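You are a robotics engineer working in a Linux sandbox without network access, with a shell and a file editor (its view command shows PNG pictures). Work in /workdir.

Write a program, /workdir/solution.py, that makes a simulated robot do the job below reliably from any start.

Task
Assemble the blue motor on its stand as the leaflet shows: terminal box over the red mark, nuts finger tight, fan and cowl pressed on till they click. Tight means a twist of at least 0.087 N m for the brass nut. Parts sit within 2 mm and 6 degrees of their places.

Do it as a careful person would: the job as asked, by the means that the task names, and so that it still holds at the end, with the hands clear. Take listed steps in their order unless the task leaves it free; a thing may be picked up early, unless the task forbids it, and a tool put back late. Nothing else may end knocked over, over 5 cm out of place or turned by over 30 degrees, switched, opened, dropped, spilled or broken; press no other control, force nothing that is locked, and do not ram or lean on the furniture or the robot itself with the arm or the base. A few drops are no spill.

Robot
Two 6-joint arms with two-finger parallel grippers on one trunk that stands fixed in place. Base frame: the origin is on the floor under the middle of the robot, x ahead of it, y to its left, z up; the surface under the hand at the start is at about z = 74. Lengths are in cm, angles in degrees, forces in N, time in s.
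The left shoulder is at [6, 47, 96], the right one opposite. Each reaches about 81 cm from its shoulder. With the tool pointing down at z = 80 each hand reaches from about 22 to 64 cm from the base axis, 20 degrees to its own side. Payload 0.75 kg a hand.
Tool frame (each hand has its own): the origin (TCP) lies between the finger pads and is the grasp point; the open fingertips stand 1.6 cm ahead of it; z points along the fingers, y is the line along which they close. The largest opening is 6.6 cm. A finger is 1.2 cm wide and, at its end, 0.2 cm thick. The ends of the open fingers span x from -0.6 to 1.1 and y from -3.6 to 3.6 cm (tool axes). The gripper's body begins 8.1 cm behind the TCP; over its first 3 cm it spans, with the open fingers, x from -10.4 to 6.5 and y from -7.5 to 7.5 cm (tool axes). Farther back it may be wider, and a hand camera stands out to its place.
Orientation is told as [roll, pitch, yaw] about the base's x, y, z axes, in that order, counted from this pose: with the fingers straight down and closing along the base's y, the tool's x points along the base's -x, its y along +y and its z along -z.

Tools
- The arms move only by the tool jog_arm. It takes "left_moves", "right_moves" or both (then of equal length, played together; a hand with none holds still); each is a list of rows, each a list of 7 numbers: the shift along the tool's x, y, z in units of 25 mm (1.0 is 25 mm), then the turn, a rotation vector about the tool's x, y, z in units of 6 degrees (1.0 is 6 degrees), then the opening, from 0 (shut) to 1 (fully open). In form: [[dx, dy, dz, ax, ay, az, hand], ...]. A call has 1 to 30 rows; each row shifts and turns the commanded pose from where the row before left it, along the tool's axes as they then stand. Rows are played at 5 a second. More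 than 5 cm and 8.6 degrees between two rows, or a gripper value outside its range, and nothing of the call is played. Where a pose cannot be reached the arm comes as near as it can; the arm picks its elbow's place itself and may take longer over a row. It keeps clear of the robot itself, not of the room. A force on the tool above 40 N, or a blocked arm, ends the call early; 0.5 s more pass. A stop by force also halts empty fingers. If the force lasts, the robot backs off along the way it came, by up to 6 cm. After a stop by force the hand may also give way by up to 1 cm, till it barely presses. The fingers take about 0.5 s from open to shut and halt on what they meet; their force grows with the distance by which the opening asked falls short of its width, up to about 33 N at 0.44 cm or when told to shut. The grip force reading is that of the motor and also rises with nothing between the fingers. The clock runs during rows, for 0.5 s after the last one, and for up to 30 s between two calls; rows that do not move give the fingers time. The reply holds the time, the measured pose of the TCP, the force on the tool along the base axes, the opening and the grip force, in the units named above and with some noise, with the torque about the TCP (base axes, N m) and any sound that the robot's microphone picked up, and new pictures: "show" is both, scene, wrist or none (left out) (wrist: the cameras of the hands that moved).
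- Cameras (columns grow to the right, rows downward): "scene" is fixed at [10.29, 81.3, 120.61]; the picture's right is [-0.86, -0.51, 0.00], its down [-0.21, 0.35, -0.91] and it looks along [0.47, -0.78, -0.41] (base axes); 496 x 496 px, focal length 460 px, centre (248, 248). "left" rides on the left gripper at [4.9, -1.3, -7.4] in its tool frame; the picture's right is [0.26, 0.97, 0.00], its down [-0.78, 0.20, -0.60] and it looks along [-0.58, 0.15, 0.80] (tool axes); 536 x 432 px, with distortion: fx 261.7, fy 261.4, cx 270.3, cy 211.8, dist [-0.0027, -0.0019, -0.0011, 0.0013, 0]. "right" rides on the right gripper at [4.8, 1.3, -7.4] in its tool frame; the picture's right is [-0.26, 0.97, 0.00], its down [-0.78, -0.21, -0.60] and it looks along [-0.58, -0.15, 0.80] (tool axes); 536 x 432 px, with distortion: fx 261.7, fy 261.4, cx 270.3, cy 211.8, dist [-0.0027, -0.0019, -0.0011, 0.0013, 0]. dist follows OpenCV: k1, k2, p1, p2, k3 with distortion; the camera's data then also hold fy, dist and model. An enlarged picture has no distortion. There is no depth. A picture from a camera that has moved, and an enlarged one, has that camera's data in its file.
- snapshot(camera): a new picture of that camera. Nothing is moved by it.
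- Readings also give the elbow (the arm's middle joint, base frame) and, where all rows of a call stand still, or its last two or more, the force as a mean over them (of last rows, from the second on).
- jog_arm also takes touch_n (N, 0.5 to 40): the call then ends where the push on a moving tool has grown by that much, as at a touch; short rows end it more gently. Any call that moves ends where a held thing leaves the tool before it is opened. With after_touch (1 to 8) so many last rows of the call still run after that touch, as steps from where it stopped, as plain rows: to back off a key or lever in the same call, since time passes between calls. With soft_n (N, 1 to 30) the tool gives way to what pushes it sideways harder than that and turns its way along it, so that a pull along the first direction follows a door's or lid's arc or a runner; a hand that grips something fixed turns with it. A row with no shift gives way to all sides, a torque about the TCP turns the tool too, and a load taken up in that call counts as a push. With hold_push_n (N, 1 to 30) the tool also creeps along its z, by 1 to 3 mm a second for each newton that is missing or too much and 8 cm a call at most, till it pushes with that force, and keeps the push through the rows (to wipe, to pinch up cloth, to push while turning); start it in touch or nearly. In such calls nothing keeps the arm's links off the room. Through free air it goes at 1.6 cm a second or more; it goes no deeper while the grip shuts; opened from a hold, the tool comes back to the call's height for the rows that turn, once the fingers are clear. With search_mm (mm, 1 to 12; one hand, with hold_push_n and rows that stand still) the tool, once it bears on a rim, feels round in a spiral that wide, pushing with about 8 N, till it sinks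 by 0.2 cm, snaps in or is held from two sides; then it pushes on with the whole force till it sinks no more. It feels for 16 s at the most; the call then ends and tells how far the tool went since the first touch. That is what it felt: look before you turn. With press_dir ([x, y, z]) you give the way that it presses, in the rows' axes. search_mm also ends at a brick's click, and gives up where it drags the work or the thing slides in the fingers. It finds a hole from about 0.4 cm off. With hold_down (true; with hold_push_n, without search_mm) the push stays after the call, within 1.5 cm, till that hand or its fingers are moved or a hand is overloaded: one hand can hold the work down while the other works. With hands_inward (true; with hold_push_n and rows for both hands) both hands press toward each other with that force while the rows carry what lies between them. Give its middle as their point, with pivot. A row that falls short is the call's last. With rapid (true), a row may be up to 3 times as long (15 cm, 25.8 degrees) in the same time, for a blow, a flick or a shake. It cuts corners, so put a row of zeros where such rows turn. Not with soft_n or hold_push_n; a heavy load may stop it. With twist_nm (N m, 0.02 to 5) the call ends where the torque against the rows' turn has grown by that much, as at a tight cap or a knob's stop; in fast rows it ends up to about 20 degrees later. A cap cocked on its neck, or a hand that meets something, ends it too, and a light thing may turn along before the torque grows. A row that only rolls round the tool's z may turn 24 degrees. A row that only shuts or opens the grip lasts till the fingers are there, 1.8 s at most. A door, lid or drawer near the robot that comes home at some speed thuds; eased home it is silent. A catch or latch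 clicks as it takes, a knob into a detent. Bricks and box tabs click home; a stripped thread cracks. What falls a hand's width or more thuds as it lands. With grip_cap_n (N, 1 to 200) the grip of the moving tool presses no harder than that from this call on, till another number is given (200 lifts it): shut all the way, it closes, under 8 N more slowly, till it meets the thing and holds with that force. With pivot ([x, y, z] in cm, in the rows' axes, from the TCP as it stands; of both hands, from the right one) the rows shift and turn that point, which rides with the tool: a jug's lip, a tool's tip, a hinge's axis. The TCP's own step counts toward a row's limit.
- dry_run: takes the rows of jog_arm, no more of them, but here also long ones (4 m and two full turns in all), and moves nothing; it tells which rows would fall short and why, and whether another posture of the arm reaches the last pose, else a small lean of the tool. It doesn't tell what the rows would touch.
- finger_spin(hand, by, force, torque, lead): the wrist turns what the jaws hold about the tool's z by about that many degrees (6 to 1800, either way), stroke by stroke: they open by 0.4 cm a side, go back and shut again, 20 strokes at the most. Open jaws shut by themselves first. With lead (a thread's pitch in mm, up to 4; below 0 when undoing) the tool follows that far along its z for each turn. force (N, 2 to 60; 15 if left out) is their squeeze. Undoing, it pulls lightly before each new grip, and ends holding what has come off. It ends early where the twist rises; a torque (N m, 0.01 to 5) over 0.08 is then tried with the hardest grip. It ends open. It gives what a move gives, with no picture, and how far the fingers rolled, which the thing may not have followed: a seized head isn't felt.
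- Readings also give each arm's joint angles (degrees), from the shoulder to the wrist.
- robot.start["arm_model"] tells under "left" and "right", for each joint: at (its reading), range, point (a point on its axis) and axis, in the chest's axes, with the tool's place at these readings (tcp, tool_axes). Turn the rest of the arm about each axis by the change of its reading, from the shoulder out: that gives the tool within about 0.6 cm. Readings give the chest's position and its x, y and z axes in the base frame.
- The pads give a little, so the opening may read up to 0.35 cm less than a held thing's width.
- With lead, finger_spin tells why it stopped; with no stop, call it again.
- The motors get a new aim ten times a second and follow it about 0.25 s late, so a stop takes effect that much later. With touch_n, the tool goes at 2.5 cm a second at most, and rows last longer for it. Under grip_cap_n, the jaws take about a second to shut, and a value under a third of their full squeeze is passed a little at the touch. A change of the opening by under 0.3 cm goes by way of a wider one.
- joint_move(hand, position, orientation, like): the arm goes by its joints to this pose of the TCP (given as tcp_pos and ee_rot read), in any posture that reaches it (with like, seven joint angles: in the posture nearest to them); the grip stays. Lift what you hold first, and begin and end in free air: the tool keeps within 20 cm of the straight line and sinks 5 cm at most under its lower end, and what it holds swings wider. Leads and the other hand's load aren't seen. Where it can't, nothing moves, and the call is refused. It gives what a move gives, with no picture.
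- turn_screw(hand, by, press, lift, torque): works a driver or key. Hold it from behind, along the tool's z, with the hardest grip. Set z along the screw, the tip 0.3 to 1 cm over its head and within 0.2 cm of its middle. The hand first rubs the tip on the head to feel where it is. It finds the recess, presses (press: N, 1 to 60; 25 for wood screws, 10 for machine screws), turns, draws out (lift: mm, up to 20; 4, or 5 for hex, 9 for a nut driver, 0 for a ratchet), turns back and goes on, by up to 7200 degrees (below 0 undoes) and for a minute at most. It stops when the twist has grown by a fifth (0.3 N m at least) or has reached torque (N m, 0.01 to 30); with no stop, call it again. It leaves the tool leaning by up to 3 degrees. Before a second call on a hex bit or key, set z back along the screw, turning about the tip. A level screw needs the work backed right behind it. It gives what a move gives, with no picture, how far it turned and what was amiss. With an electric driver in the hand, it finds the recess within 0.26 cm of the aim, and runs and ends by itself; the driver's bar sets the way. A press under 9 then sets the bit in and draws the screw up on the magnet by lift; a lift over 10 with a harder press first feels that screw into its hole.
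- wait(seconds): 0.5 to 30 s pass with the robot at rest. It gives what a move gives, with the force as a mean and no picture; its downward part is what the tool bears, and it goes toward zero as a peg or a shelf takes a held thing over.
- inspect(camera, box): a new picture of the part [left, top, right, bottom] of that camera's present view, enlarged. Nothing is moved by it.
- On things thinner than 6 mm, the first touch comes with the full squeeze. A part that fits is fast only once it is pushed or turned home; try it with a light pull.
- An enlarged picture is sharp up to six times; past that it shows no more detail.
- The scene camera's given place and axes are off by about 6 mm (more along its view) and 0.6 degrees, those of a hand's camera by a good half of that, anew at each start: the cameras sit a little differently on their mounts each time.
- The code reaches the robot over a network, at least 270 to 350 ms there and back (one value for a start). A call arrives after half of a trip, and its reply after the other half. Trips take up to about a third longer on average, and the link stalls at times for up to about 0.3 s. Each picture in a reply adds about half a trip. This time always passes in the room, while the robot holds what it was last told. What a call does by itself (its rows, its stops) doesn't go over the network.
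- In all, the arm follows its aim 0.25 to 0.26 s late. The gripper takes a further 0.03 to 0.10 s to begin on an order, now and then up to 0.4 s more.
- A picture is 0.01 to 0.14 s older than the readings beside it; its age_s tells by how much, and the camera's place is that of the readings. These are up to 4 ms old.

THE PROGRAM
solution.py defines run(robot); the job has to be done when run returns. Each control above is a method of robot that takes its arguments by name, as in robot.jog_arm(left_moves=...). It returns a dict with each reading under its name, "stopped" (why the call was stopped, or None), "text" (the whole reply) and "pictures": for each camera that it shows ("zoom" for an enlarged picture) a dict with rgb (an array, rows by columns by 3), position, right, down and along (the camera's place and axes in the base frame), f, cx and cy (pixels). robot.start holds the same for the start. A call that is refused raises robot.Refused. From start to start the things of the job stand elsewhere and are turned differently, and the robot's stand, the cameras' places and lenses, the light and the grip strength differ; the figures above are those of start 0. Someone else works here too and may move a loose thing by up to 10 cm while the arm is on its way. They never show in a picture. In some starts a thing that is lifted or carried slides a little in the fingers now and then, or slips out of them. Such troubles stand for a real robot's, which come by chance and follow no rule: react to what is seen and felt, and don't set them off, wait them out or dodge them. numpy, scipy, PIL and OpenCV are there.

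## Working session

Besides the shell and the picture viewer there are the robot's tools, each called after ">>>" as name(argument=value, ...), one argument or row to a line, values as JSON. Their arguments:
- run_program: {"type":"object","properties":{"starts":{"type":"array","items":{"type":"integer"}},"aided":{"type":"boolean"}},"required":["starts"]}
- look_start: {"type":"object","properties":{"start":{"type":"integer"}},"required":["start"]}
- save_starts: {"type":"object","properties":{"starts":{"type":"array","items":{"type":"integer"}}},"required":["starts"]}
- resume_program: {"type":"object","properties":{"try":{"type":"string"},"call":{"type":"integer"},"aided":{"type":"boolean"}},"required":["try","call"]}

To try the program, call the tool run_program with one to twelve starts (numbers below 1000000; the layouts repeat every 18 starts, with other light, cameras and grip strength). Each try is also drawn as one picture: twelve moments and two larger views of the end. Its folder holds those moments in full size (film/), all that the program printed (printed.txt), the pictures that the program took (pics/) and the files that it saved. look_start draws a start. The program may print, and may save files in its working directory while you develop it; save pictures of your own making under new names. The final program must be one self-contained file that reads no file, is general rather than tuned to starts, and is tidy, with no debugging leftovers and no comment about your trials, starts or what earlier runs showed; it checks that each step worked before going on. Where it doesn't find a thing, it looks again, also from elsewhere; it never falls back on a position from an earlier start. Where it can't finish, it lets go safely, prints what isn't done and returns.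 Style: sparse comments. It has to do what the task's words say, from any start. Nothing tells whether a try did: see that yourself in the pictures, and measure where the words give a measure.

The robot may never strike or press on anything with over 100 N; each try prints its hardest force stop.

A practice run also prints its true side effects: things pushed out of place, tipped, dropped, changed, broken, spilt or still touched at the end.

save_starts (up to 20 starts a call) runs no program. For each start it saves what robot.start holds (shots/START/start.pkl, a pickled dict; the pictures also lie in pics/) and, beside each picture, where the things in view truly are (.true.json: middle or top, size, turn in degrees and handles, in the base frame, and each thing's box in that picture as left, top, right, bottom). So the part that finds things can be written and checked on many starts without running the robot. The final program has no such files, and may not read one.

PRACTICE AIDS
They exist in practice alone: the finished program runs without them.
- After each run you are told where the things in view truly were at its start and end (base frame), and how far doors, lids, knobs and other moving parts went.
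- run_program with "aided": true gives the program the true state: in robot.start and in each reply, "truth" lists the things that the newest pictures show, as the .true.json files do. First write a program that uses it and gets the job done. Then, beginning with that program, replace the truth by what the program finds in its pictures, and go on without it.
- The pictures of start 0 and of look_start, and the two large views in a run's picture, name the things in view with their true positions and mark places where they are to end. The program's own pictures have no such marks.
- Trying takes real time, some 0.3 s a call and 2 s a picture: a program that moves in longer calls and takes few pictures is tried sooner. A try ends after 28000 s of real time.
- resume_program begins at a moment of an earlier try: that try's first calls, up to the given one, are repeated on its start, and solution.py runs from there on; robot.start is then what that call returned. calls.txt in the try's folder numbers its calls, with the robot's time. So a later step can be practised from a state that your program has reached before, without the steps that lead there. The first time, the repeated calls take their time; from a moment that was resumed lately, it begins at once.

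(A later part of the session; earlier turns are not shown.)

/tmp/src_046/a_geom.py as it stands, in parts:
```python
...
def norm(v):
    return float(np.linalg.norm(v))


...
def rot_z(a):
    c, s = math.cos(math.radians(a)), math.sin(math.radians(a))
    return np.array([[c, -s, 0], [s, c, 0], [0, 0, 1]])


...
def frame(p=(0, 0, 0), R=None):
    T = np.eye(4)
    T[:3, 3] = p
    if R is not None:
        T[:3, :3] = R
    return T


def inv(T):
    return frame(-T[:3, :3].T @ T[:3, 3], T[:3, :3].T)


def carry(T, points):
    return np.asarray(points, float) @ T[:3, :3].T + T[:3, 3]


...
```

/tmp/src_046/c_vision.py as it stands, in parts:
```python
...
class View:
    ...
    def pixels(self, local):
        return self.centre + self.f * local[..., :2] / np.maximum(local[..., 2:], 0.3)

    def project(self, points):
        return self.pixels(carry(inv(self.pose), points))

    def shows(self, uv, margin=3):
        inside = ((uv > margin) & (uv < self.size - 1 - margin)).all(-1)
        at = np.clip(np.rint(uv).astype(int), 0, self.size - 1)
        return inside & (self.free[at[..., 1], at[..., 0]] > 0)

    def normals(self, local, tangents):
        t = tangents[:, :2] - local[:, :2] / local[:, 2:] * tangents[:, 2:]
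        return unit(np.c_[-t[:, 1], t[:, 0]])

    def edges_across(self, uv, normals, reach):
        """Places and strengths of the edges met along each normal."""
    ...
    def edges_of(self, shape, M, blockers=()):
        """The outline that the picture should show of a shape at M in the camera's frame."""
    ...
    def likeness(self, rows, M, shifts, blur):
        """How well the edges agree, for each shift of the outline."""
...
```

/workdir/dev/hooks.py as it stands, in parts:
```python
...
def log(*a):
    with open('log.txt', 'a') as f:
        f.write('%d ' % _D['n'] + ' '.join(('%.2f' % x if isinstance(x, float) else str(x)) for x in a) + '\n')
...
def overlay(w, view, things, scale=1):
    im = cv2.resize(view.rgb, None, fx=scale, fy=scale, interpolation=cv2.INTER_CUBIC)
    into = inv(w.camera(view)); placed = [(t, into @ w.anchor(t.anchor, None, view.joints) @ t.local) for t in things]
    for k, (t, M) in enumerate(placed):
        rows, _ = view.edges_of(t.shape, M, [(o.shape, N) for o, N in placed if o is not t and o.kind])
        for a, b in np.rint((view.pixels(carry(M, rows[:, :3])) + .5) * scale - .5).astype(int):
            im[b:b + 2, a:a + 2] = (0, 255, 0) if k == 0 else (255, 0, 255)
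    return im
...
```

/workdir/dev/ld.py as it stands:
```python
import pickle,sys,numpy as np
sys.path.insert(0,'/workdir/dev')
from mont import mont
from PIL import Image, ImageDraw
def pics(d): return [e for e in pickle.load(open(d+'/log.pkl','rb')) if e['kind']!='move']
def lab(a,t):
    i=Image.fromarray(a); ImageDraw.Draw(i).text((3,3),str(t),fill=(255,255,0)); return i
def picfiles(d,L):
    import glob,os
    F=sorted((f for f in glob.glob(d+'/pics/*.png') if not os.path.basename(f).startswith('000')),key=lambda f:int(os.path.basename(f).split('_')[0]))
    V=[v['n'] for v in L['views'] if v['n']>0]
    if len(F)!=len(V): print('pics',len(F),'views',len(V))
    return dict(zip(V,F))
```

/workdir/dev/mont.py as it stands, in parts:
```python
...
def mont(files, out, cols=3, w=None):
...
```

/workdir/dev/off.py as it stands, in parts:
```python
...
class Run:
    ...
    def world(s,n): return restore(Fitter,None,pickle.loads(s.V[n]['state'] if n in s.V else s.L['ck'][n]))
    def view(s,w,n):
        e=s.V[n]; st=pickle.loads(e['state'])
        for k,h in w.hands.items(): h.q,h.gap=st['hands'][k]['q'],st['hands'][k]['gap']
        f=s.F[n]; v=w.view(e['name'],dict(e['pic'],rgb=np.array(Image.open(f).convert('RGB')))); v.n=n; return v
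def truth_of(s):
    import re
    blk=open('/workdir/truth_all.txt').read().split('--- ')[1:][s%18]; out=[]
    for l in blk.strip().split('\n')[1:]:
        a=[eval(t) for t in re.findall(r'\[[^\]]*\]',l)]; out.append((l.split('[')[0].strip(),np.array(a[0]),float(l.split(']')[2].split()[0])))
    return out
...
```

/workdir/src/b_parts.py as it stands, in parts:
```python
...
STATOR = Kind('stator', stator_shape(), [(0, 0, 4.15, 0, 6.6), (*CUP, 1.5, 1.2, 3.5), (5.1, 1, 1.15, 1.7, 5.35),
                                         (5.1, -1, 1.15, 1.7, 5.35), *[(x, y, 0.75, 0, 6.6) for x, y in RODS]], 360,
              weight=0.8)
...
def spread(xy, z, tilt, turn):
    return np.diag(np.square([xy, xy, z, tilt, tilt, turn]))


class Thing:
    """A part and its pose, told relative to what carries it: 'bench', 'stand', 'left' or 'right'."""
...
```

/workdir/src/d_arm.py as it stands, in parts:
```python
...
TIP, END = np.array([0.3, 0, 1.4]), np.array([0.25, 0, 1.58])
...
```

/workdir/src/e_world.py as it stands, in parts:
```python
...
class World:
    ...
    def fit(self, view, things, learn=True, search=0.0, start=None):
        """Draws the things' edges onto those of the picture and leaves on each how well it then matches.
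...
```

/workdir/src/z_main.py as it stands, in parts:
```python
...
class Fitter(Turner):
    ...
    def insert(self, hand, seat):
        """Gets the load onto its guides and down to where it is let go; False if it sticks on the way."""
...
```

>>> run_program(
  starts=[18,19,20,21,24,26,27,28,31,34],
)

```text
start 18: the program ran to its end; ended at 264 s after 142 calls; force stops 0; side effects: none; picture: runs/047_start18/film.png
truly, at the start (base frame, cm): rotor middle [72.8, 35.4, 76.0], turned 0.0 degrees; spacer ring middle [52.2, 39.9, 75.9], turned -94.0 degrees; ball bearing middle [51.4, 33.9, 75.4], turned -94.0 degrees; ball bearing middle [50.9, 27.9, 75.4], turned -94.0 degrees; stator middle [64.6, -4.9, 77.3], turned 96.0 degrees; end shield middle [61.3, -21.4, 75.1], turned -104.0 degrees; run capacitor middle [48.5, 17.4, 76.6], turned 70.0 degrees; tie rod washer middle [56.1, 40.8, 76.0], turned -94.0 degrees; tie rod washer middle [55.7, 36.0, 76.0], turned -94.0 degrees; tie rod washer middle [55.4, 31.2, 76.0], turned -94.0 degrees; tie rod washer middle [55.0, 26.4, 76.0], turned -94.0 degrees; cooling fan middle [74.3, 40.4, 75.0], turned -65.0 degrees; fan cowl middle [48.4, -18.2, 76.1], turned -112.0 degrees; brass nut middle [48.2, 39.7, 75.5], turned -107.0 degrees; brass nut middle [46.3, 25.4, 75.5], turned 108.0 degrees; brass nut middle [47.1, 33.3, 75.5], turned 111.0 degrees
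truly, at the end (base frame, cm): rotor middle [72.8, 35.4, 76.0], turned 0.0 degrees; spacer ring middle [52.2, 39.9, 75.9], turned -94.0 degrees; ball bearing middle [52.9, 36.4, 75.4], turned -101.0 degrees; ball bearing middle [50.9, 27.9, 75.4], turned -94.0 degrees; stator middle [64.6, -4.9, 77.3], turned 96.0 degrees; end shield middle [61.3, -21.4, 75.1], turned -104.0 degrees; run capacitor middle [48.5, 17.4, 76.6], turned 70.0 degrees; tie rod washer middle [56.1, 40.8, 76.0], turned -94.0 degrees; tie rod washer middle [55.7, 36.0, 76.0], turned -94.0 degrees; tie rod washer middle [55.4, 31.2, 76.0], turned -94.0 degrees; tie rod washer middle [55.0, 26.4, 76.0], turned -94.0 degrees; cooling fan middle [74.3, 40.4, 75.0], turned -65.0 degrees; fan cowl middle [48.4, -18.2, 76.1], turned -112.0 degrees; brass nut middle [48.2, 39.7, 75.5], turned -107.0 degrees; brass nut middle [46.3, 25.4, 75.5], turned 108.0 degrees; brass nut middle [47.1, 33.3, 75.5], turned 111.0 degrees
Stopped: the spacer ring is no longer where it was. Not done: spacer ring, bearing, rotor, stator, bearing, end shield, washer, washer, washer, washer, nut, nut, nut, nut, fan, cowl, capacitor

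start 19: the program ran to its end; ended at 2567 s after 739 calls; force stops 0; side effects: none; picture: runs/047_start19/film.png
truly, at the start (base frame, cm): rotor middle [56.7, 37.6, 76.0], turned -174.0 degrees; spacer ring middle [32.7, 34.1, 75.9], turned -88.0 degrees; ball bearing middle [32.6, 28.1, 75.4], turned -88.0 degrees; ball bearing middle [32.8, 22.1, 75.4], turned -88.0 degrees; stator middle [56.3, -22.5, 77.3], turned -91.0 degrees; end shield middle [40.0, -12.8, 75.1], turned 5.0 degrees; run capacitor middle [32.2, 2.2, 76.6], turned 110.0 degrees; tie rod washer middle [36.5, 35.5, 76.0], turned -88.0 degrees; tie rod washer middle [36.7, 30.7, 76.0], turned -88.0 degrees; tie rod washer middle [36.9, 25.9, 76.0], turned -88.0 degrees; tie rod washer middle [37.1, 21.1, 76.0], turned -88.0 degrees; cooling fan middle [45.1, 35.8, 75.0], turned -70.0 degrees; fan cowl middle [35.9, -28.1, 76.1], turned -7.0 degrees; brass nut middle [28.5, 34.3, 75.5], turned 42.0 degrees; brass nut middle [28.7, 30.4, 75.5], turned -71.0 degrees; brass nut middle [28.9, 25.6, 75.5], turned -54.0 degrees
truly, at the end (base frame, cm): rotor middle [56.7, 37.6, 76.0], turned -174.0 degrees; ball bearing middle [44.6, 2.9, 78.9], turned -42.0 degrees; ball bearing middle [32.8, 22.1, 75.4], turned -88.0 degrees; stator middle [56.3, -22.5, 77.3], turned -91.0 degrees; end shield middle [40.0, -12.8, 75.1], turned 5.0 degrees; run capacitor middle [32.2, 2.2, 76.6], turned 110.0 degrees; tie rod washer middle [36.5, 35.5, 76.0], turned -88.0 degrees; tie rod washer middle [36.7, 30.7, 76.0], turned -88.0 degrees; tie rod washer middle [36.9, 25.9, 76.0], turned -88.0 degrees; cooling fan middle [45.1, 35.8, 75.0], turned -70.0 degrees; fan cowl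 middle [35.9, -28.1, 76.1], turned -7.0 degrees; brass nut middle [28.5, 34.3, 75.5], turned 42.0 degrees; brass nut middle [28.7, 30.4, 75.5], turned -71.0 degrees; brass nut middle [28.9, 25.6, 75.5], turned -54.0 degrees; brass nut middle [29.1, 20.8, 75.5], turned -37.0 degrees; new brush unit middle [31.5, -53.8, 75.6], turned -82.0 degrees
Stopped: the rotor is no longer where it was. Not done: rotor, stator, bearing, end shield, washer, washer, washer, washer, nut, nut, nut, nut, fan, cowl, capacitor

start 20: the program ran to its end; ended at 1047 s after 498 calls; force stops 0; side effects: none; picture: runs/047_start20/film.png
truly, at the start (base frame, cm): rotor middle [61.2, 18.2, 80.7], turned 150.0 degrees; spacer ring middle [38.6, 44.7, 75.9], turned -94.0 degrees; ball bearing middle [37.9, 38.7, 75.4], turned -94.0 degrees; ball bearing middle [37.5, 32.7, 75.4], turned -94.0 degrees; stator middle [52.6, -5.6, 77.3], turned -154.0 degrees; end shield middle [34.8, 6.3, 75.1], turned 174.0 degrees; run capacitor middle [32.6, -9.1, 76.6], turned 153.0 degrees; tie rod washer middle [42.5, 45.7, 76.0], turned -94.0 degrees; tie rod washer middle [42.2, 40.9, 76.0], turned -94.0 degrees; tie rod washer middle [41.9, 36.1, 76.0], turned -94.0 degrees; tie rod washer middle [41.6, 31.3, 76.0], turned -94.0 degrees; cooling fan middle [54.5, 41.7, 75.0], turned -59.0 degrees; fan cowl middle [56.1, -22.9, 76.1], turned -41.0 degrees; brass nut middle [34.5, 46.2, 75.5], turned -94.0 degrees; brass nut middle [34.2, 41.4, 75.5], turned -77.0 degrees; brass nut middle [33.9, 36.6, 75.5], turned -60.0 degrees
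truly, at the end (base frame, cm): rotor middle [49.5, 13.0, 81.5], turned 135.0 degrees; spacer ring middle [49.5, 13.0, 78.3], turned -143.0 degrees; ball bearing middle [30.2, -2.9, 74.4], turned -135.0 degrees; ball bearing middle [49.5, 13.0, 78.9], turned -90.0 degrees; stator middle [52.6, -5.6, 77.3], turned -154.0 degrees; end shield middle [35.9, 13.7, 75.1], turned 173.0 degrees; run capacitor middle [32.6, -9.1, 76.6], turned 153.0 degrees; tie rod washer middle [42.5, 45.7, 76.0], turned -94.0 degrees; tie rod washer middle [42.2, 40.9, 76.0], turned -94.0 degrees; tie rod washer middle [41.9, 36.1, 76.0], turned -94.0 degrees; tie rod washer middle [41.6, 31.3, 76.0], turned -94.0 degrees; cooling fan middle [54.5, 41.7, 75.0], turned -59.0 degrees; fan cowl middle [56.1, -22.9, 76.1], turned -41.0 degrees; brass nut middle [34.5, 46.2, 75.5], turned -94.0 degrees; brass nut middle [34.2, 41.4, 75.5], turned -77.0 degrees; brass nut middle [33.9, 36.6, 75.5], turned -60.0 degrees
Stopped: the stator is no longer where it was. Not done: stator, bearing, end shield, washer, washer, washer, washer, nut, nut, nut, nut, fan, cowl, capacitor

start 21: the program ran to its end; ended at 449 s after 226 calls; force stops 0; side effects: none; picture: runs/047_start21/film.png
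truly, at the start (base frame, cm): rotor middle [48.0, 6.9, 80.7], turned -170.0 degrees; spacer ring middle [36.7, 29.0, 75.9], turned -101.0 degrees; ball bearing middle [35.2, 23.2, 75.4], turned -101.0 degrees; ball bearing middle [34.0, 17.3, 75.4], turned -101.0 degrees; stator middle [51.8, -25.9, 77.3], turned -133.0 degrees; end shield middle [36.1, -19.9, 75.1], turned -99.0 degrees; run capacitor middle [31.4, -4.7, 76.6], turned 168.0 degrees; tie rod washer middle [40.7, 29.5, 76.0], turned -101.0 degrees; tie rod washer middle [39.7, 24.8, 76.0], turned -101.0 degrees; tie rod washer middle [38.8, 20.1, 76.0], turned -101.0 degrees; tie rod washer middle [37.9, 15.3, 76.0], turned -101.0 degrees; cooling fan middle [49.5, 26.7, 75.0], turned -112.0 degrees; fan cowl middle [36.1, -32.8, 76.1], turned -168.0 degrees; brass nut middle [32.8, 31.0, 75.5], turned -101.0 degrees; brass nut middle [31.9, 26.3, 75.5], turned -84.0 degrees; brass nut middle [33.7, 14.0, 75.5], turned -91.0 degrees
truly, at the end (base frame, cm): rotor middle [44.6, -2.0, 81.5], turned -170.0 degrees; spacer ring middle [44.7, -2.0, 78.3], turned -148.0 degrees; ball bearing middle [35.2, 23.2, 75.4], turned -101.0 degrees; ball bearing middle [44.6, -2.1, 78.9], turned -126.0 degrees; stator middle [48.1, -24.5, 77.3], turned -132.0 degrees; end shield middle [36.1, -19.9, 75.1], turned -99.0 degrees; run capacitor middle [31.4, -4.7, 76.6], turned 168.0 degrees; tie rod washer middle [40.7, 29.5, 76.0], turned -101.0 degrees; tie rod washer middle [39.7, 24.8, 76.0], turned -101.0 degrees; tie rod washer middle [38.8, 20.1, 76.0], turned -101.0 degrees; tie rod washer middle [37.9, 15.3, 76.0], turned -101.0 degrees; cooling fan middle [49.5, 26.7, 75.0], turned -112.0 degrees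; fan cowl middle [36.1, -32.8, 76.1], turned -168.0 degrees; brass nut middle [32.8, 31.0, 75.5], turned -101.0 degrees; brass nut middle [31.9, 26.3, 75.5], turned -84.0 degrees; brass nut middle [33.7, 14.0, 75.5], turned -91.0 degrees
Stopped: the fingers missed the stator. Not done: stator, bearing, end shield, washer, washer, washer, washer, nut, nut, nut, nut, fan, cowl, capacitor

start 24: the program ran to its end; ended at 1154 s after 733 calls; force stops 0; side effects: none; picture: runs/047_start24/film.png
truly, at the start (base frame, cm): rotor middle [52.5, 21.7, 80.7], turned 71.0 degrees; spacer ring middle [42.0, 42.7, 75.9], turned -94.0 degrees; ball bearing middle [41.2, 36.7, 75.4], turned -94.0 degrees; ball bearing middle [40.8, 30.7, 75.4], turned -94.0 degrees; stator middle [55.9, -17.2, 77.3], turned 142.0 degrees; end shield middle [36.5, -7.2, 75.1], turned 10.0 degrees; run capacitor middle [31.0, 32.5, 76.6], turned 56.0 degrees; tie rod washer middle [45.9, 43.6, 76.0], turned -94.0 degrees; tie rod washer middle [45.5, 38.8, 76.0], turned -94.0 degrees; tie rod washer middle [45.2, 34.0, 76.0], turned -94.0 degrees; tie rod washer middle [44.9, 29.2, 76.0], turned -94.0 degrees; cooling fan middle [54.9, 46.9, 75.0], turned -89.0 degrees; fan cowl middle [33.7, -18.5, 76.1], turned -96.0 degrees; brass nut middle [37.9, 44.1, 75.5], turned -94.0 degrees; brass nut middle [37.6, 39.4, 75.5], turned -77.0 degrees; brass nut middle [37.2, 34.6, 75.5], turned -60.0 degrees
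truly, at the end (base frame, cm): rotor middle [49.7, 12.9, 81.5], turned 68.0 degrees; ball bearing middle [49.7, 12.9, 78.9], turned -112.0 degrees; stator middle [48.8, 11.4, 81.4], turned -90.0 degrees; end shield middle [49.7, 12.9, 85.4], turned 0.0 degrees; run capacitor middle [31.0, 32.5, 76.6], turned 56.0 degrees; cooling fan middle [54.9, 46.9, 75.0], turned -89.0 degrees; fan cowl middle [33.7, -18.5, 76.1], turned -96.0 degrees; brass nut middle [37.9, 44.3, 75.5], turned -93.0 degrees; brass nut middle [37.6, 39.5, 75.5], turned -76.0 degrees; brass nut middle [37.4, 34.8, 75.5], turned -58.0 degrees; brass nut middle [37.1, 30.0, 75.5], turned -42.0 degrees; new brush unit middle [36.5, -43.8, 75.6], turned -82.0 degrees; new brush unit middle [36.5, -48.2, 75.6], turned -90.0 degrees; spares tray middle [36.6, -46.0, 74.4], turned -86.0 degrees; peg board middle [41.7, 36.9, 75.2], turned -93.0 degrees; rotor block middle [58.6, 28.0, 76.6], turned -90.0 degrees
Stopped: the washer cannot be reached. Not done: washer, nut, nut, nut, nut, fan, cowl, capacitor

start 26: the program ran to its end; ended at 571 s after 269 calls; force stops 0; side effects: none; picture: runs/047_start26/film.png
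truly, at the start (base frame, cm): rotor middle [57.0, 8.4, 80.7], turned -150.0 degrees; spacer ring middle [38.6, 38.9, 75.9], turned -102.0 degrees; ball bearing middle [37.0, 33.2, 75.4], turned -102.0 degrees; ball bearing middle [35.7, 27.3, 75.4], turned -102.0 degrees; stator middle [55.6, -14.9, 77.3], turned 82.0 degrees; end shield middle [41.8, -10.0, 75.1], turned 115.0 degrees; run capacitor middle [34.5, 18.9, 76.6], turned 34.0 degrees; tie rod washer middle [42.6, 39.3, 76.0], turned -102.0 degrees; tie rod washer middle [41.6, 34.6, 76.0], turned -102.0 degrees; tie rod washer middle [40.6, 29.9, 76.0], turned -102.0 degrees; tie rod washer middle [39.6, 25.2, 76.0], turned -102.0 degrees; cooling fan middle [52.4, 38.7, 75.0], turned -77.0 degrees; fan cowl middle [35.1, -24.8, 76.1], turned -125.0 degrees; brass nut middle [34.8, 41.0, 75.5], turned -102.0 degrees; brass nut middle [33.8, 36.3, 75.5], turned -85.0 degrees; brass nut middle [32.8, 31.6, 75.5], turned -68.0 degrees
truly, at the end (base frame, cm): rotor middle [44.6, 7.9, 81.5], turned -168.0 degrees; ball bearing middle [37.0, 33.2, 75.4], turned -102.0 degrees; ball bearing middle [44.6, 7.9, 78.9], turned -120.0 degrees; stator middle [28.4, 1.2, 77.3], turned 97.0 degrees; end shield middle [41.8, -10.0, 75.1], turned 115.0 degrees; run capacitor middle [34.5, 18.9, 76.6], turned 34.0 degrees; tie rod washer middle [42.6, 39.3, 76.0], turned -102.0 degrees; tie rod washer middle [41.6, 34.6, 76.0], turned -102.0 degrees; tie rod washer middle [40.6, 29.9, 76.0], turned -102.0 degrees; tie rod washer middle [39.6, 25.2, 76.0], turned -102.0 degrees; cooling fan middle [52.4, 38.7, 75.0], turned -77.0 degrees; fan cowl middle [35.1, -24.8, 76.1], turned -125.0 degrees; brass nut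 middle [34.8, 41.0, 75.5], turned -102.0 degrees; brass nut middle [33.8, 36.3, 75.5], turned -85.0 degrees; brass nut middle [32.8, 31.6, 75.5], turned -68.0 degrees; brass nut middle [31.8, 26.9, 75.5], turned -51.0 degrees
Stopped: the stator has been turned. Not done: stator, bearing, end shield, washer, washer, washer, washer, nut, nut, nut, nut, fan, cowl, capacitor

start 27: the program ran to its end; ended at 610 s after 313 calls; force stops 0; side effects: none; picture: runs/047_start27/film.png
truly, at the start (base frame, cm): rotor middle [53.3, -3.0, 80.7], turned 71.0 degrees; spacer ring middle [31.4, 33.9, 75.9], turned -85.0 degrees; ball bearing middle [31.5, 27.9, 75.4], turned -85.0 degrees; ball bearing middle [32.0, 21.9, 75.4], turned -85.0 degrees; stator middle [46.0, -21.3, 77.3], turned -143.0 degrees; end shield middle [29.2, -5.6, 75.1], turned 35.0 degrees; run capacitor middle [34.7, 4.1, 76.6], turned -177.0 degrees; tie rod washer middle [35.0, 35.4, 76.0], turned -85.0 degrees; tie rod washer middle [35.5, 30.6, 76.0], turned -85.0 degrees; tie rod washer middle [35.9, 25.9, 76.0], turned -85.0 degrees; tie rod washer middle [36.3, 21.1, 76.0], turned -85.0 degrees; cooling fan middle [44.1, 29.0, 75.0], turned -79.0 degrees; fan cowl middle [29.1, -22.0, 76.1], turned -159.0 degrees; brass nut middle [27.1, 34.7, 75.5], turned -85.0 degrees; brass nut middle [27.1, 30.7, 75.5], turned -124.0 degrees; brass nut middle [27.9, 25.2, 75.5], turned -51.0 degrees
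truly, at the end (base frame, cm): rotor middle [44.6, 3.0, 81.7], turned 76.0 degrees; spacer ring middle [44.6, 2.8, 78.5], turned -93.0 degrees; ball bearing middle [44.6, 2.9, 79.1], turned -145.0 degrees; ball bearing middle [32.0, 21.9, 75.4], turned -85.0 degrees; stator middle [45.5, -21.6, 77.3], turned -142.0 degrees; end shield middle [29.2, -5.6, 75.1], turned 35.0 degrees; run capacitor middle [34.7, 4.1, 76.6], turned -177.0 degrees; tie rod washer middle [35.0, 35.4, 76.0], turned -85.0 degrees; tie rod washer middle [35.5, 30.6, 76.0], turned -85.0 degrees; tie rod washer middle [35.9, 25.9, 76.0], turned -85.0 degrees; tie rod washer middle [36.3, 21.1, 76.0], turned -85.0 degrees; cooling fan middle [44.1, 29.0, 75.0], turned -79.0 degrees; fan cowl middle [29.1, -22.0, 76.1], turned -159.0 degrees; brass nut middle [27.1, 34.7, 75.5], turned -85.0 degrees; brass nut middle [27.1, 30.7, 75.5], turned -124.0 degrees; brass nut middle [27.9, 25.2, 75.5], turned -51.0 degrees
Stopped: the stator has been turned. Not done: stator, bearing, end shield, washer, washer, washer, washer, nut, nut, nut, nut, fan, cowl, capacitor

start 28: the program ran to its end; ended at 312 s after 173 calls; force stops 18, the hardest at 40 N; side effects: none; picture: runs/047_start28/film.png
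truly, at the start (base frame, cm): rotor middle [55.7, -1.6, 80.7], turned 167.0 degrees; spacer ring middle [34.5, 23.4, 75.9], turned -83.0 degrees; ball bearing middle [34.8, 17.4, 75.4], turned -83.0 degrees; ball bearing middle [35.5, 11.4, 75.4], turned -83.0 degrees; stator middle [51.2, -32.4, 77.3], turned -44.0 degrees; end shield middle [33.1, -25.7, 75.1], turned 139.0 degrees; run capacitor middle [26.2, -0.3, 76.6], turned -66.0 degrees; tie rod washer middle [38.2, 25.0, 76.0], turned -83.0 degrees; tie rod washer middle [38.7, 20.3, 76.0], turned -83.0 degrees; tie rod washer middle [39.3, 15.5, 76.0], turned -83.0 degrees; tie rod washer middle [39.9, 10.7, 76.0], turned -83.0 degrees; cooling fan middle [50.4, 23.0, 75.0], turned -59.0 degrees; fan cowl middle [33.5, -43.4, 76.1], turned -47.0 degrees; brass nut middle [30.2, 24.1, 75.5], turned -83.0 degrees; brass nut middle [30.8, 19.3, 75.5], turned -66.0 degrees; brass nut middle [31.3, 14.6, 75.5], turned -49.0 degrees
truly, at the end (base frame, cm): rotor middle [61.8, -11.8, 76.0], turned -176.0 degrees; spacer ring middle [44.6, -7.0, 78.3], turned -175.0 degrees; ball bearing middle [44.6, -7.0, 78.9], turned -38.0 degrees; ball bearing middle [35.5, 11.4, 75.4], turned -83.0 degrees; stator middle [51.2, -32.4, 77.3], turned -44.0 degrees; end shield middle [33.1, -25.7, 75.1], turned 139.0 degrees; run capacitor middle [26.2, -0.3, 76.6], turned -66.0 degrees; tie rod washer middle [38.2, 25.0, 76.0], turned -83.0 degrees; tie rod washer middle [38.7, 20.3, 76.0], turned -83.0 degrees; tie rod washer middle [39.3, 15.5, 76.0], turned -83.0 degrees; tie rod washer middle [39.9, 10.7, 76.0], turned -83.0 degrees; cooling fan middle [50.4, 23.0, 75.0], turned -59.0 degrees; fan cowl middle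 [33.5, -43.4, 76.1], turned -47.0 degrees; brass nut middle [30.2, 24.1, 75.5], turned -83.0 degrees; brass nut middle [30.8, 19.3, 75.5], turned -66.0 degrees; brass nut middle [31.3, 14.6, 75.5], turned -49.0 degrees
Stopped: the right arm does not get there. Not done: rotor, stator, bearing, end shield, washer, washer, washer, washer, nut, nut, nut, nut, fan, cowl, capacitor

start 31: the program ran to its end; ended at 473 s after 229 calls; force stops 0; side effects: none; picture: runs/047_start31/film.png
truly, at the start (base frame, cm): rotor middle [69.0, 36.4, 80.7], turned 142.0 degrees; spacer ring middle [40.1, 37.7, 75.9], turned -92.0 degrees; ball bearing middle [39.5, 31.7, 75.4], turned -92.0 degrees; ball bearing middle [39.3, 25.7, 75.4], turned -92.0 degrees; stator middle [56.8, -6.3, 77.3], turned -106.0 degrees; end shield middle [41.0, -4.6, 75.1], turned -132.0 degrees; run capacitor middle [42.1, 16.7, 76.6], turned -143.0 degrees; tie rod washer middle [43.9, 38.7, 76.0], turned -92.0 degrees; tie rod washer middle [43.8, 33.9, 76.0], turned -92.0 degrees; tie rod washer middle [43.6, 29.1, 76.0], turned -92.0 degrees; tie rod washer middle [43.4, 24.4, 76.0], turned -92.0 degrees; cooling fan middle [65.3, 45.9, 75.0], turned -67.0 degrees; fan cowl middle [44.0, -22.9, 76.1], turned -26.0 degrees; brass nut middle [35.6, 37.5, 75.5], turned 104.0 degrees; brass nut middle [35.8, 34.2, 75.5], turned -75.0 degrees; brass nut middle [35.6, 29.4, 75.5], turned -58.0 degrees
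truly, at the end (base frame, cm): rotor middle [54.7, 12.9, 81.5], turned 128.0 degrees; ball bearing middle [39.5, 31.7, 75.4], turned -92.0 degrees; ball bearing middle [54.7, 12.9, 78.9], turned -60.0 degrees; stator middle [56.8, -6.3, 77.3], turned -106.0 degrees; end shield middle [37.6, -13.6, 75.1], turned -135.0 degrees; run capacitor middle [42.1, 16.7, 76.6], turned -143.0 degrees; tie rod washer middle [43.9, 38.7, 76.0], turned -92.0 degrees; tie rod washer middle [43.8, 33.9, 76.0], turned -92.0 degrees; tie rod washer middle [43.6, 29.1, 76.0], turned -92.0 degrees; tie rod washer middle [43.4, 24.4, 76.0], turned -92.0 degrees; cooling fan middle [65.3, 45.9, 75.0], turned -67.0 degrees; fan cowl middle [44.0, -22.9, 76.1], turned -26.0 degrees; brass nut middle [35.6, 37.5, 75.5], turned 104.0 degrees; brass nut middle [35.8, 34.2, 75.5], turned -75.0 degrees; brass nut middle [35.6, 29.4, 75.5], turned -58.0 degrees; brass nut middle [35.4, 24.7, 75.5], turned -41.0 degrees
Stopped: the stator is no longer where it was. Not done: stator, bearing, end shield, washer, washer, washer, washer, nut, nut, nut, nut, fan, cowl, capacitor

start 34: the program ran to its end; ended at 1674 s after 478 calls; force stops 0; side effects: none; picture: runs/047_start34/film.png
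truly, at the start (base frame, cm): rotor middle [59.6, 27.1, 81.4], turned -93.0 degrees; spacer ring middle [38.3, 35.2, 75.9], turned -69.0 degrees; ball bearing middle [40.1, 29.5, 75.4], turned -69.0 degrees; ball bearing middle [42.3, 23.9, 75.4], turned -69.0 degrees; stator middle [55.7, -12.1, 77.3], turned -168.0 degrees; end shield middle [38.7, -5.4, 75.1], turned -122.0 degrees; run capacitor middle [35.4, 10.1, 76.6], turned 170.0 degrees; tie rod washer middle [41.4, 37.7, 76.0], turned -69.0 degrees; tie rod washer middle [43.2, 33.2, 76.0], turned -69.0 degrees; tie rod washer middle [44.9, 28.7, 76.0], turned -69.0 degrees; tie rod washer middle [46.7, 24.3, 76.0], turned -69.0 degrees; cooling fan middle [57.8, 40.5, 75.0], turned -96.0 degrees; fan cowl middle [37.4, -18.7, 76.1], turned 88.0 degrees; brass nut middle [34.0, 34.8, 75.5], turned -69.0 degrees; brass nut middle [35.7, 30.3, 75.5], turned -52.0 degrees; brass nut middle [37.5, 25.8, 75.5], turned -35.0 degrees
truly, at the end (base frame, cm): rotor middle [59.6, 27.1, 81.4], turned -93.0 degrees; ball bearing middle [49.6, 7.9, 78.9], turned -20.0 degrees; ball bearing middle [42.3, 23.9, 75.4], turned -69.0 degrees; stator middle [55.7, -12.1, 77.3], turned -168.0 degrees; end shield middle [38.7, -5.4, 75.1], turned -122.0 degrees; run capacitor middle [35.4, 10.1, 76.6], turned 170.0 degrees; tie rod washer middle [41.4, 37.7, 76.0], turned -69.0 degrees; tie rod washer middle [43.2, 33.3, 76.0], turned -69.0 degrees; tie rod washer middle [44.9, 28.8, 76.0], turned -69.0 degrees; cooling fan middle [57.8, 40.5, 75.0], turned -96.0 degrees; fan cowl middle [37.4, -18.7, 76.1], turned 88.0 degrees; brass nut middle [34.0, 34.8, 75.5], turned -69.0 degrees; brass nut middle [35.7,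 30.4, 75.5], turned -52.0 degrees; brass nut middle [37.5, 25.9, 75.5], turned -35.0 degrees; brass nut middle [39.2, 21.4, 75.5], turned -18.0 degrees; new brush unit middle [36.5, -48.8, 75.6], turned -82.0 degrees
Stopped: the rotor was not found. Not done: rotor, stator, bearing, end shield, washer, washer, washer, washer, nut, nut, nut, nut, fan, cowl, capacitor
```

```bash
cd /workdir; tail -qn 1 runs/047*/log.txt
```

```text
142 END real 270 cpu 31 clock 263.30
739 END real 2317 cpu 984 clock 2567.00
498 END real 923 cpu 88 clock 1047.20
226 END real 424 cpu 63 clock 449.00
733 END real 978 cpu 133 clock 1154.10
269 END real 501 cpu 74 clock 570.40
313 END real 507 cpu 51 clock 609.80
173 END real 287 cpu 29 clock 311.70
229 END real 471 cpu 95 clock 472.90
478 END real 1592 cpu 694 clock 1674.00
```

```bash
cd /workdir && cp -r src /tmp/src_047
cat > dev/tr.sh <<'E'
#!/bin/bash
# tr.sh RUN : troubles per start
for d in /workdir/runs/$(printf %03d $1)_*; do echo "== ${d##*_}: $(grep -h "TROUBLE\|heard\|left the\|Error" $d/log.txt | sed 's/TROUBLE //; s/  ! jog_arm //; s/the //g' | cut -c1-60 | awk '{n=$1; $1=""; if($0==p){c++}else{if(c>1)printf "(x%d)",c; printf " | %s%s",n,$0; c=1}; p=$0} END{if(c>1)printf "(x%d)",c}' | cut -c1-${W:-600})"; done
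E
chmod +x dev/tr.sh; dev/tr.sh 47; grep -h SITS runs/047*/log.txt | awk '{print $3,$(NF-2)}' | sort | awk '{a[$1]=a[$1]" "$2} END{for(k in a)print k,a[k]}'
```

```text
== start18:  | 90 spacer ring is no longer where it was(x8)
== start19:  | 110 spacer ring does not go on | 258 rotor was not found(x7) | 736 rotor is no longer where it was
== start20:  | 238 bearing does not go on | 468 end shield is no longer where it was | 471 stator has been turned(x2) | 477 stator is no longer where it was | 482 stator has been turned | 485 stator is no longer where it was | 490 stator has been turned | 495 stator is no longer where it was
== start21:  | 170 stator has been turned | 181 fingers missed stator | 185 stator is no longer where it was | 190 stator has been turned | 201 fingers missed stator | 207 stator is no longer where it was | 212 stator has been turned | 223 fingers missed stator
== start24:  | 230 stator has been turned(x2) | 245 stopped in row 7 (left hand): held thing left tool; comm | 246 stator has slipped | 515 fingers missed washer | 517 washer is no longer where it was(x2) | 646 washer was not found | 729 washer cannot be reached(x4)
== start26:  | 201 stator sits badly in fingers | 216 stator has been turned | 220 stator is no longer where it was | 227 stator has been turned | 240 fingers missed stator(x3) | 266 stator has been turned
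== start27:  | 280 stator has been turned(x4) | 302 fingers missed stator | 304 stator has been turned(x3)
== start28:  | 153 right arm does not get there(x8) | 171 heard: thud / stops so far: 18, hardest at 40 N
== start31:  | 191 stator is no longer where it was(x8)
== start34:  | 151 rotor was not found(x8)
rotor  0.67 0.69 0.71 0.71 0.73 0.73
end  0.71
spacer  0.04 0.05 0.05 0.09 0.11 0.13 0.18 0.35 0.90 0.90 0.91 0.91 0.94 0.94 0.96
washer  0.74 0.80 0.82
stator  0.72
bearing  0.34 0.35 0.35 0.42 0.89 0.90 0.91 0.94 0.95 0.95 0.95 0.96 0.96
```

```bash
cd /workdir && cat > dev/bad.py <<'E'
"""bad.py run filter [per start] [cols] [w] -> overlays whose text holds the filter"""
import sys,glob,pickle,io
sys.path.insert(0,'/workdir/dev'); from ld import *
a=sys.argv[1:]; ims=[]
for d in sorted(glob.glob('/workdir/runs/%03d_*'%int(a[0]))):
    O=[o for o in pickle.load(open(d+'/log.pkl','rb'))['ov'] if a[1] in o[1]][:int(a[2]) if len(a)>2 else 1]
    for n,t,b in O:
        i=Image.open(io.BytesIO(b)); ImageDraw.Draw(i).text((3,24),d.split('_')[-1],fill=(255,255,255),font_size=22); ims.append(i)
print(len(ims)); mont(ims[:24],'/tmp/a.png',int(a[3]) if len(a)>3 else 4,int(a[4]) if len(a)>4 else 360)
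E
python dev/bad.py 47 "NOT SEEN" 2 4 360
```

```text
12
```

View /tmp/a.png

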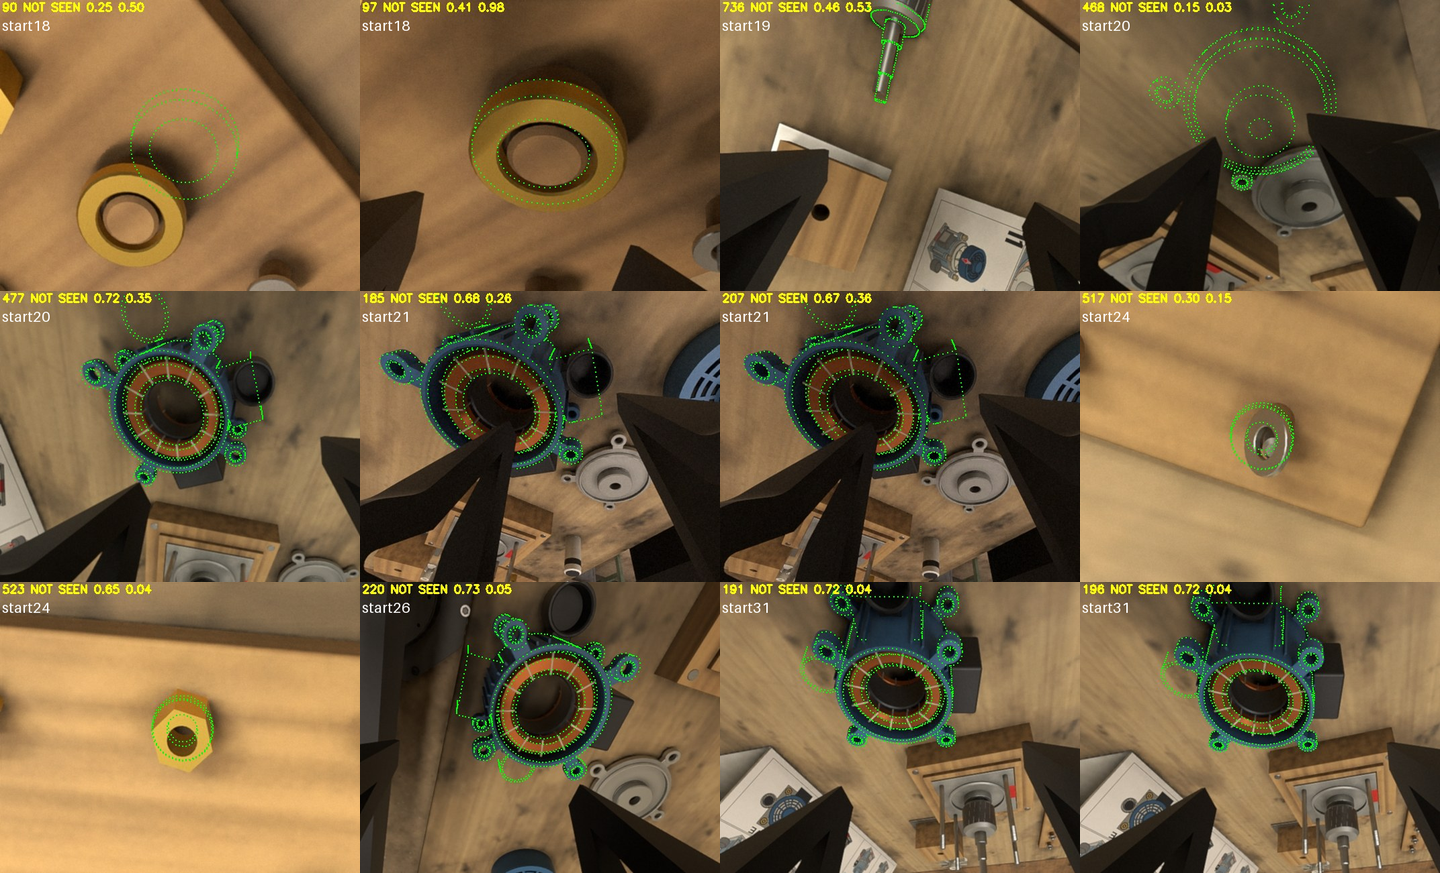

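```bash
cd /workdir && cat > dev/t31.py <<'E'
"""collect stator views with the true quarter"""
exec(open('/workdir/dev/off.py').read())
out=[]
for d in sorted(glob.glob('/workdir/runs/04[67]*')):
    R=Run(os.path.basename(d)); s=int(d.split('start')[-1]); tr=[t for t in truth_of(s) if t[0]=='stator'][0]; k=0; last=None
    for n in R.F:
        if R.V[n]['name']=='scene' or n<30: continue
        w=R.world(n); st=[t for t in w.things if t.kind is STATOR]
        if st and st[0].anchor!='bench': break
        if st: last=st[0].local
        T=frame([*tr[1][:2],74],rot_z(tr[2]-90))@frame([-.85,-1.47,0])
        if st and norm(st[0].local[:2,3]-T[:2,3])>2: break
        v=R.view(w,n); uv=v.project(carry(T,[0,0,4])); z=carry(inv(v.pose),T[:3,3])[2]
        if not v.shows(uv,50) or not 8<z<40: continue
        t=Thing(STATOR,'bench',T,spread(.6,.1,.3,4)); w.fit(v,[t],learn=False,search=1.3)()
        if t.match>.55 and t.seen>.6 and k<8:
            out.append((os.path.basename(d),n,t.local)); k+=1
print(len(out)); pickle.dump(out,open('/tmp/stators.pkl','wb'))
ims=[]
for name,n,T in out[::max(1,len(out)//12)][:12]:
    R=Run(name); w=R.world(n); v=R.view(w,n); v.rgb=(255*(v.rgb/255.)**.6).astype(np.uint8); t=Thing(STATOR,'bench',T)
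    im=overlay(w,v,[t],3); c=v.project(carry(T,[0,0,3.5]))*3; r=9*v.f*3/carry(inv(v.pose),carry(T,[0,0,3.5]))[2]
    ims.append(Image.fromarray(im).crop((c[0]-r,c[1]-r,c[0]+r,c[1]+r)))
mont(ims,'/tmp/a.png',4,380)
E
python dev/t31.py
```

```text
80
```

View /tmp/a.png

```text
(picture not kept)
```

```bash
cd /workdir && cat > dev/t32.py <<'E'
exec(open('/workdir/dev/off.py').read())
runs={}; res=[]
for name,n,T in pickle.load(open('/tmp/stators.pkl','rb')):
    R=runs.setdefault(name,None) or Run(name); runs={name:R}; w=R.world(n); v=R.view(w,n); sc=[]
    for k in range(4):
        M=inv(v.pose)@T@frame(R=rot_z(90*k))
        rows,_=v.edges_of(STATOR.shape,M); rows=rows[np.abs(rows[:,:2]).max(1)>4.5]; rows[:,9]=1
        if len(rows)<5: sc.append(0); continue
        local=carry(M,rows[:,:3]); scale=v.f/local[:,2].mean(); sigma=max(1,.07*scale)
        off,st=v.edges_across(v.pixels(local),v.normals(local,rows[:,3:6]@M[:3,:3].T),int(2*sigma)+1)
        m=(st*np.exp(-.5*(off/sigma)**2)).max(1)
        sc.append((m.sum()/(len(m)+10), v.likeness(rows,M,np.zeros((1,3)),sigma)[0]*len(m)/(len(m)+10)))
    sc=np.array([s if s else (0,0) for s in sc]); res.append((sc[0]-sc[1:].max(0),name,n,sc))
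for j in (0,1):
    print(np.sort([r[0][j] for r in res])[:25])
    for r in sorted(res,key=lambda r:r[0][j])[:3]: print(r[1],r[2],r[3][:,j])
E
python dev/t32.py
```

```text
[-0.06 -0.01  0.    0.02  0.17  0.2   0.21  0.22  0.22  0.27  0.27  0.27  0.28  0.28  0.29  0.29  0.29  0.31  0.32  0.34  0.35  0.35  0.35  0.35  0.35]
047_start28 33 [0.   0.01 0.06 0.01]
047_start31 161 [0.1  0.06 0.11 0.06]
047_start34 112 [0.24 0.   0.08 0.23]
[-0.    0.06  0.07  0.12  0.23  0.24  0.25  0.26  0.26  0.26  0.26  0.28  0.33  0.34  0.34  0.35  0.35  0.36  0.36  0.36  0.36  0.36  0.36  0.36  0.37]
047_start28 33 [ 0.   -0.03  0.    0.  ]
047_start34 108 [0.31 0.   0.11 0.24]
047_start34 112 [0.34 0.   0.21 0.27]
```

```bash
cd /workdir && python dev/bad.py 47 "NOT SEATED" 4 4 360; grep -h "SITS \(spa\|bear\)" runs/047*{19,20,27}/log.txt | tr '\n' ';'; for s in 19 20 21 24 26 27 28 31 34; do echo; echo -n "$s: "; awk '/step 2/{exit} /down/{printf "%s; ",$0}' runs/047_start$s/log.txt | tr -s ' ' | cut -c1-420; done
```

```text
8
149 SITS spacer ring 0.94 0.98 0.87;188 SITS bearing 0.95 0.98 0.94;82 SITS spacer ring 0.04 0.15 0.75;100 SITS spacer ring 0.05 0.15 0.74;125 SITS spacer ring 0.05 0.15 0.70;129 SITS spacer ring 0.18 0.27 0.63;370 SITS bearing 0.35 0.68 0.93;387 SITS bearing 0.35 0.69 0.94;400 SITS bearing 0.34 0.65 0.93;404 SITS bearing 0.42 0.68 0.94;126 SITS spacer ring 0.09 0.28 0.71;143 SITS spacer ring 0.13 0.09 0.60;171 SITS spacer ring 0.11 0.04 0.68;175 SITS spacer ring 0.35 0.51 0.54;234 SITS bearing 0.89 0.98 0.93;
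19: 85 down [ 0.1 -0.07 1.07] 0.86; 95 down [ 0.1 -0.12 1.11] 0.89; 109 down [ 0.02 -0.13 1.05] 0.89; 121 down [ 0.15 -0.19 1.05] 0.89; 133 down [ 0.05 -0.12 1.07] 0.87; 146 down [-0.02 0.01 1.04] 0.87; 185 down [ 0.05 -0.07 0.24] 0.15; 

20: 79 down [-0.06 0.04 0.89] 0.87; 173 down [ 0.24 -0.16 0.64] 0.15; 202 down [ 0.23 -0.25 0.8 ] 0.21; 359 down [0.11 0.01 0.67] 0.34; 362 down [ 0.27 -0.07 0.58] 0.34; 366 down [ 0.44 -0.09 0.5 ] 0.34; 

21: 78 down [-0.06 0.05 1.03] 0.95; 104 down [ 0.03 -0.13 0.33] 0.15; 

24: 106 down [ 0.02 -0.08 0.87] 0.83; 133 down [-0.02 -0.02 0.11] 0.15; 

26: 83 down [-0.03 -0.06 0.77] 0.75; 131 down [0.06 0.03 0.24] 0.15; 

27: 98 down [-0.08 -0.11 1.02] 0.95; 115 down [ 0.12 -0.06 1.16] 0.97; 123 down [0.06 0.01 1.09] 0.96; 207 down [0. 0.02 0.37] 0.15; 210 down [0. 0.05 0.36] 0.15; 212 down [ 0.03 -0. 0.36] 0.15; 214 down [0.02 0.05 0.38] 0.15; 230 down [ 0.03 -0.01 0.36] 0.20; 

28: 101 down [ 0.03 -0.1 1.03] 0.85; 132 down [ 0.12 -0.14 0.31] 0.18; 

31: 83 down [ 0.03 -0.07 1.01] 0.93; 120 down [ 0.07 -0.02 0.33] 0.21; 

34: 74 down [-0.05 -0.08 1.12] 0.95; 99 down [ 0.04 -0.04 0.38] 0.21; 
```

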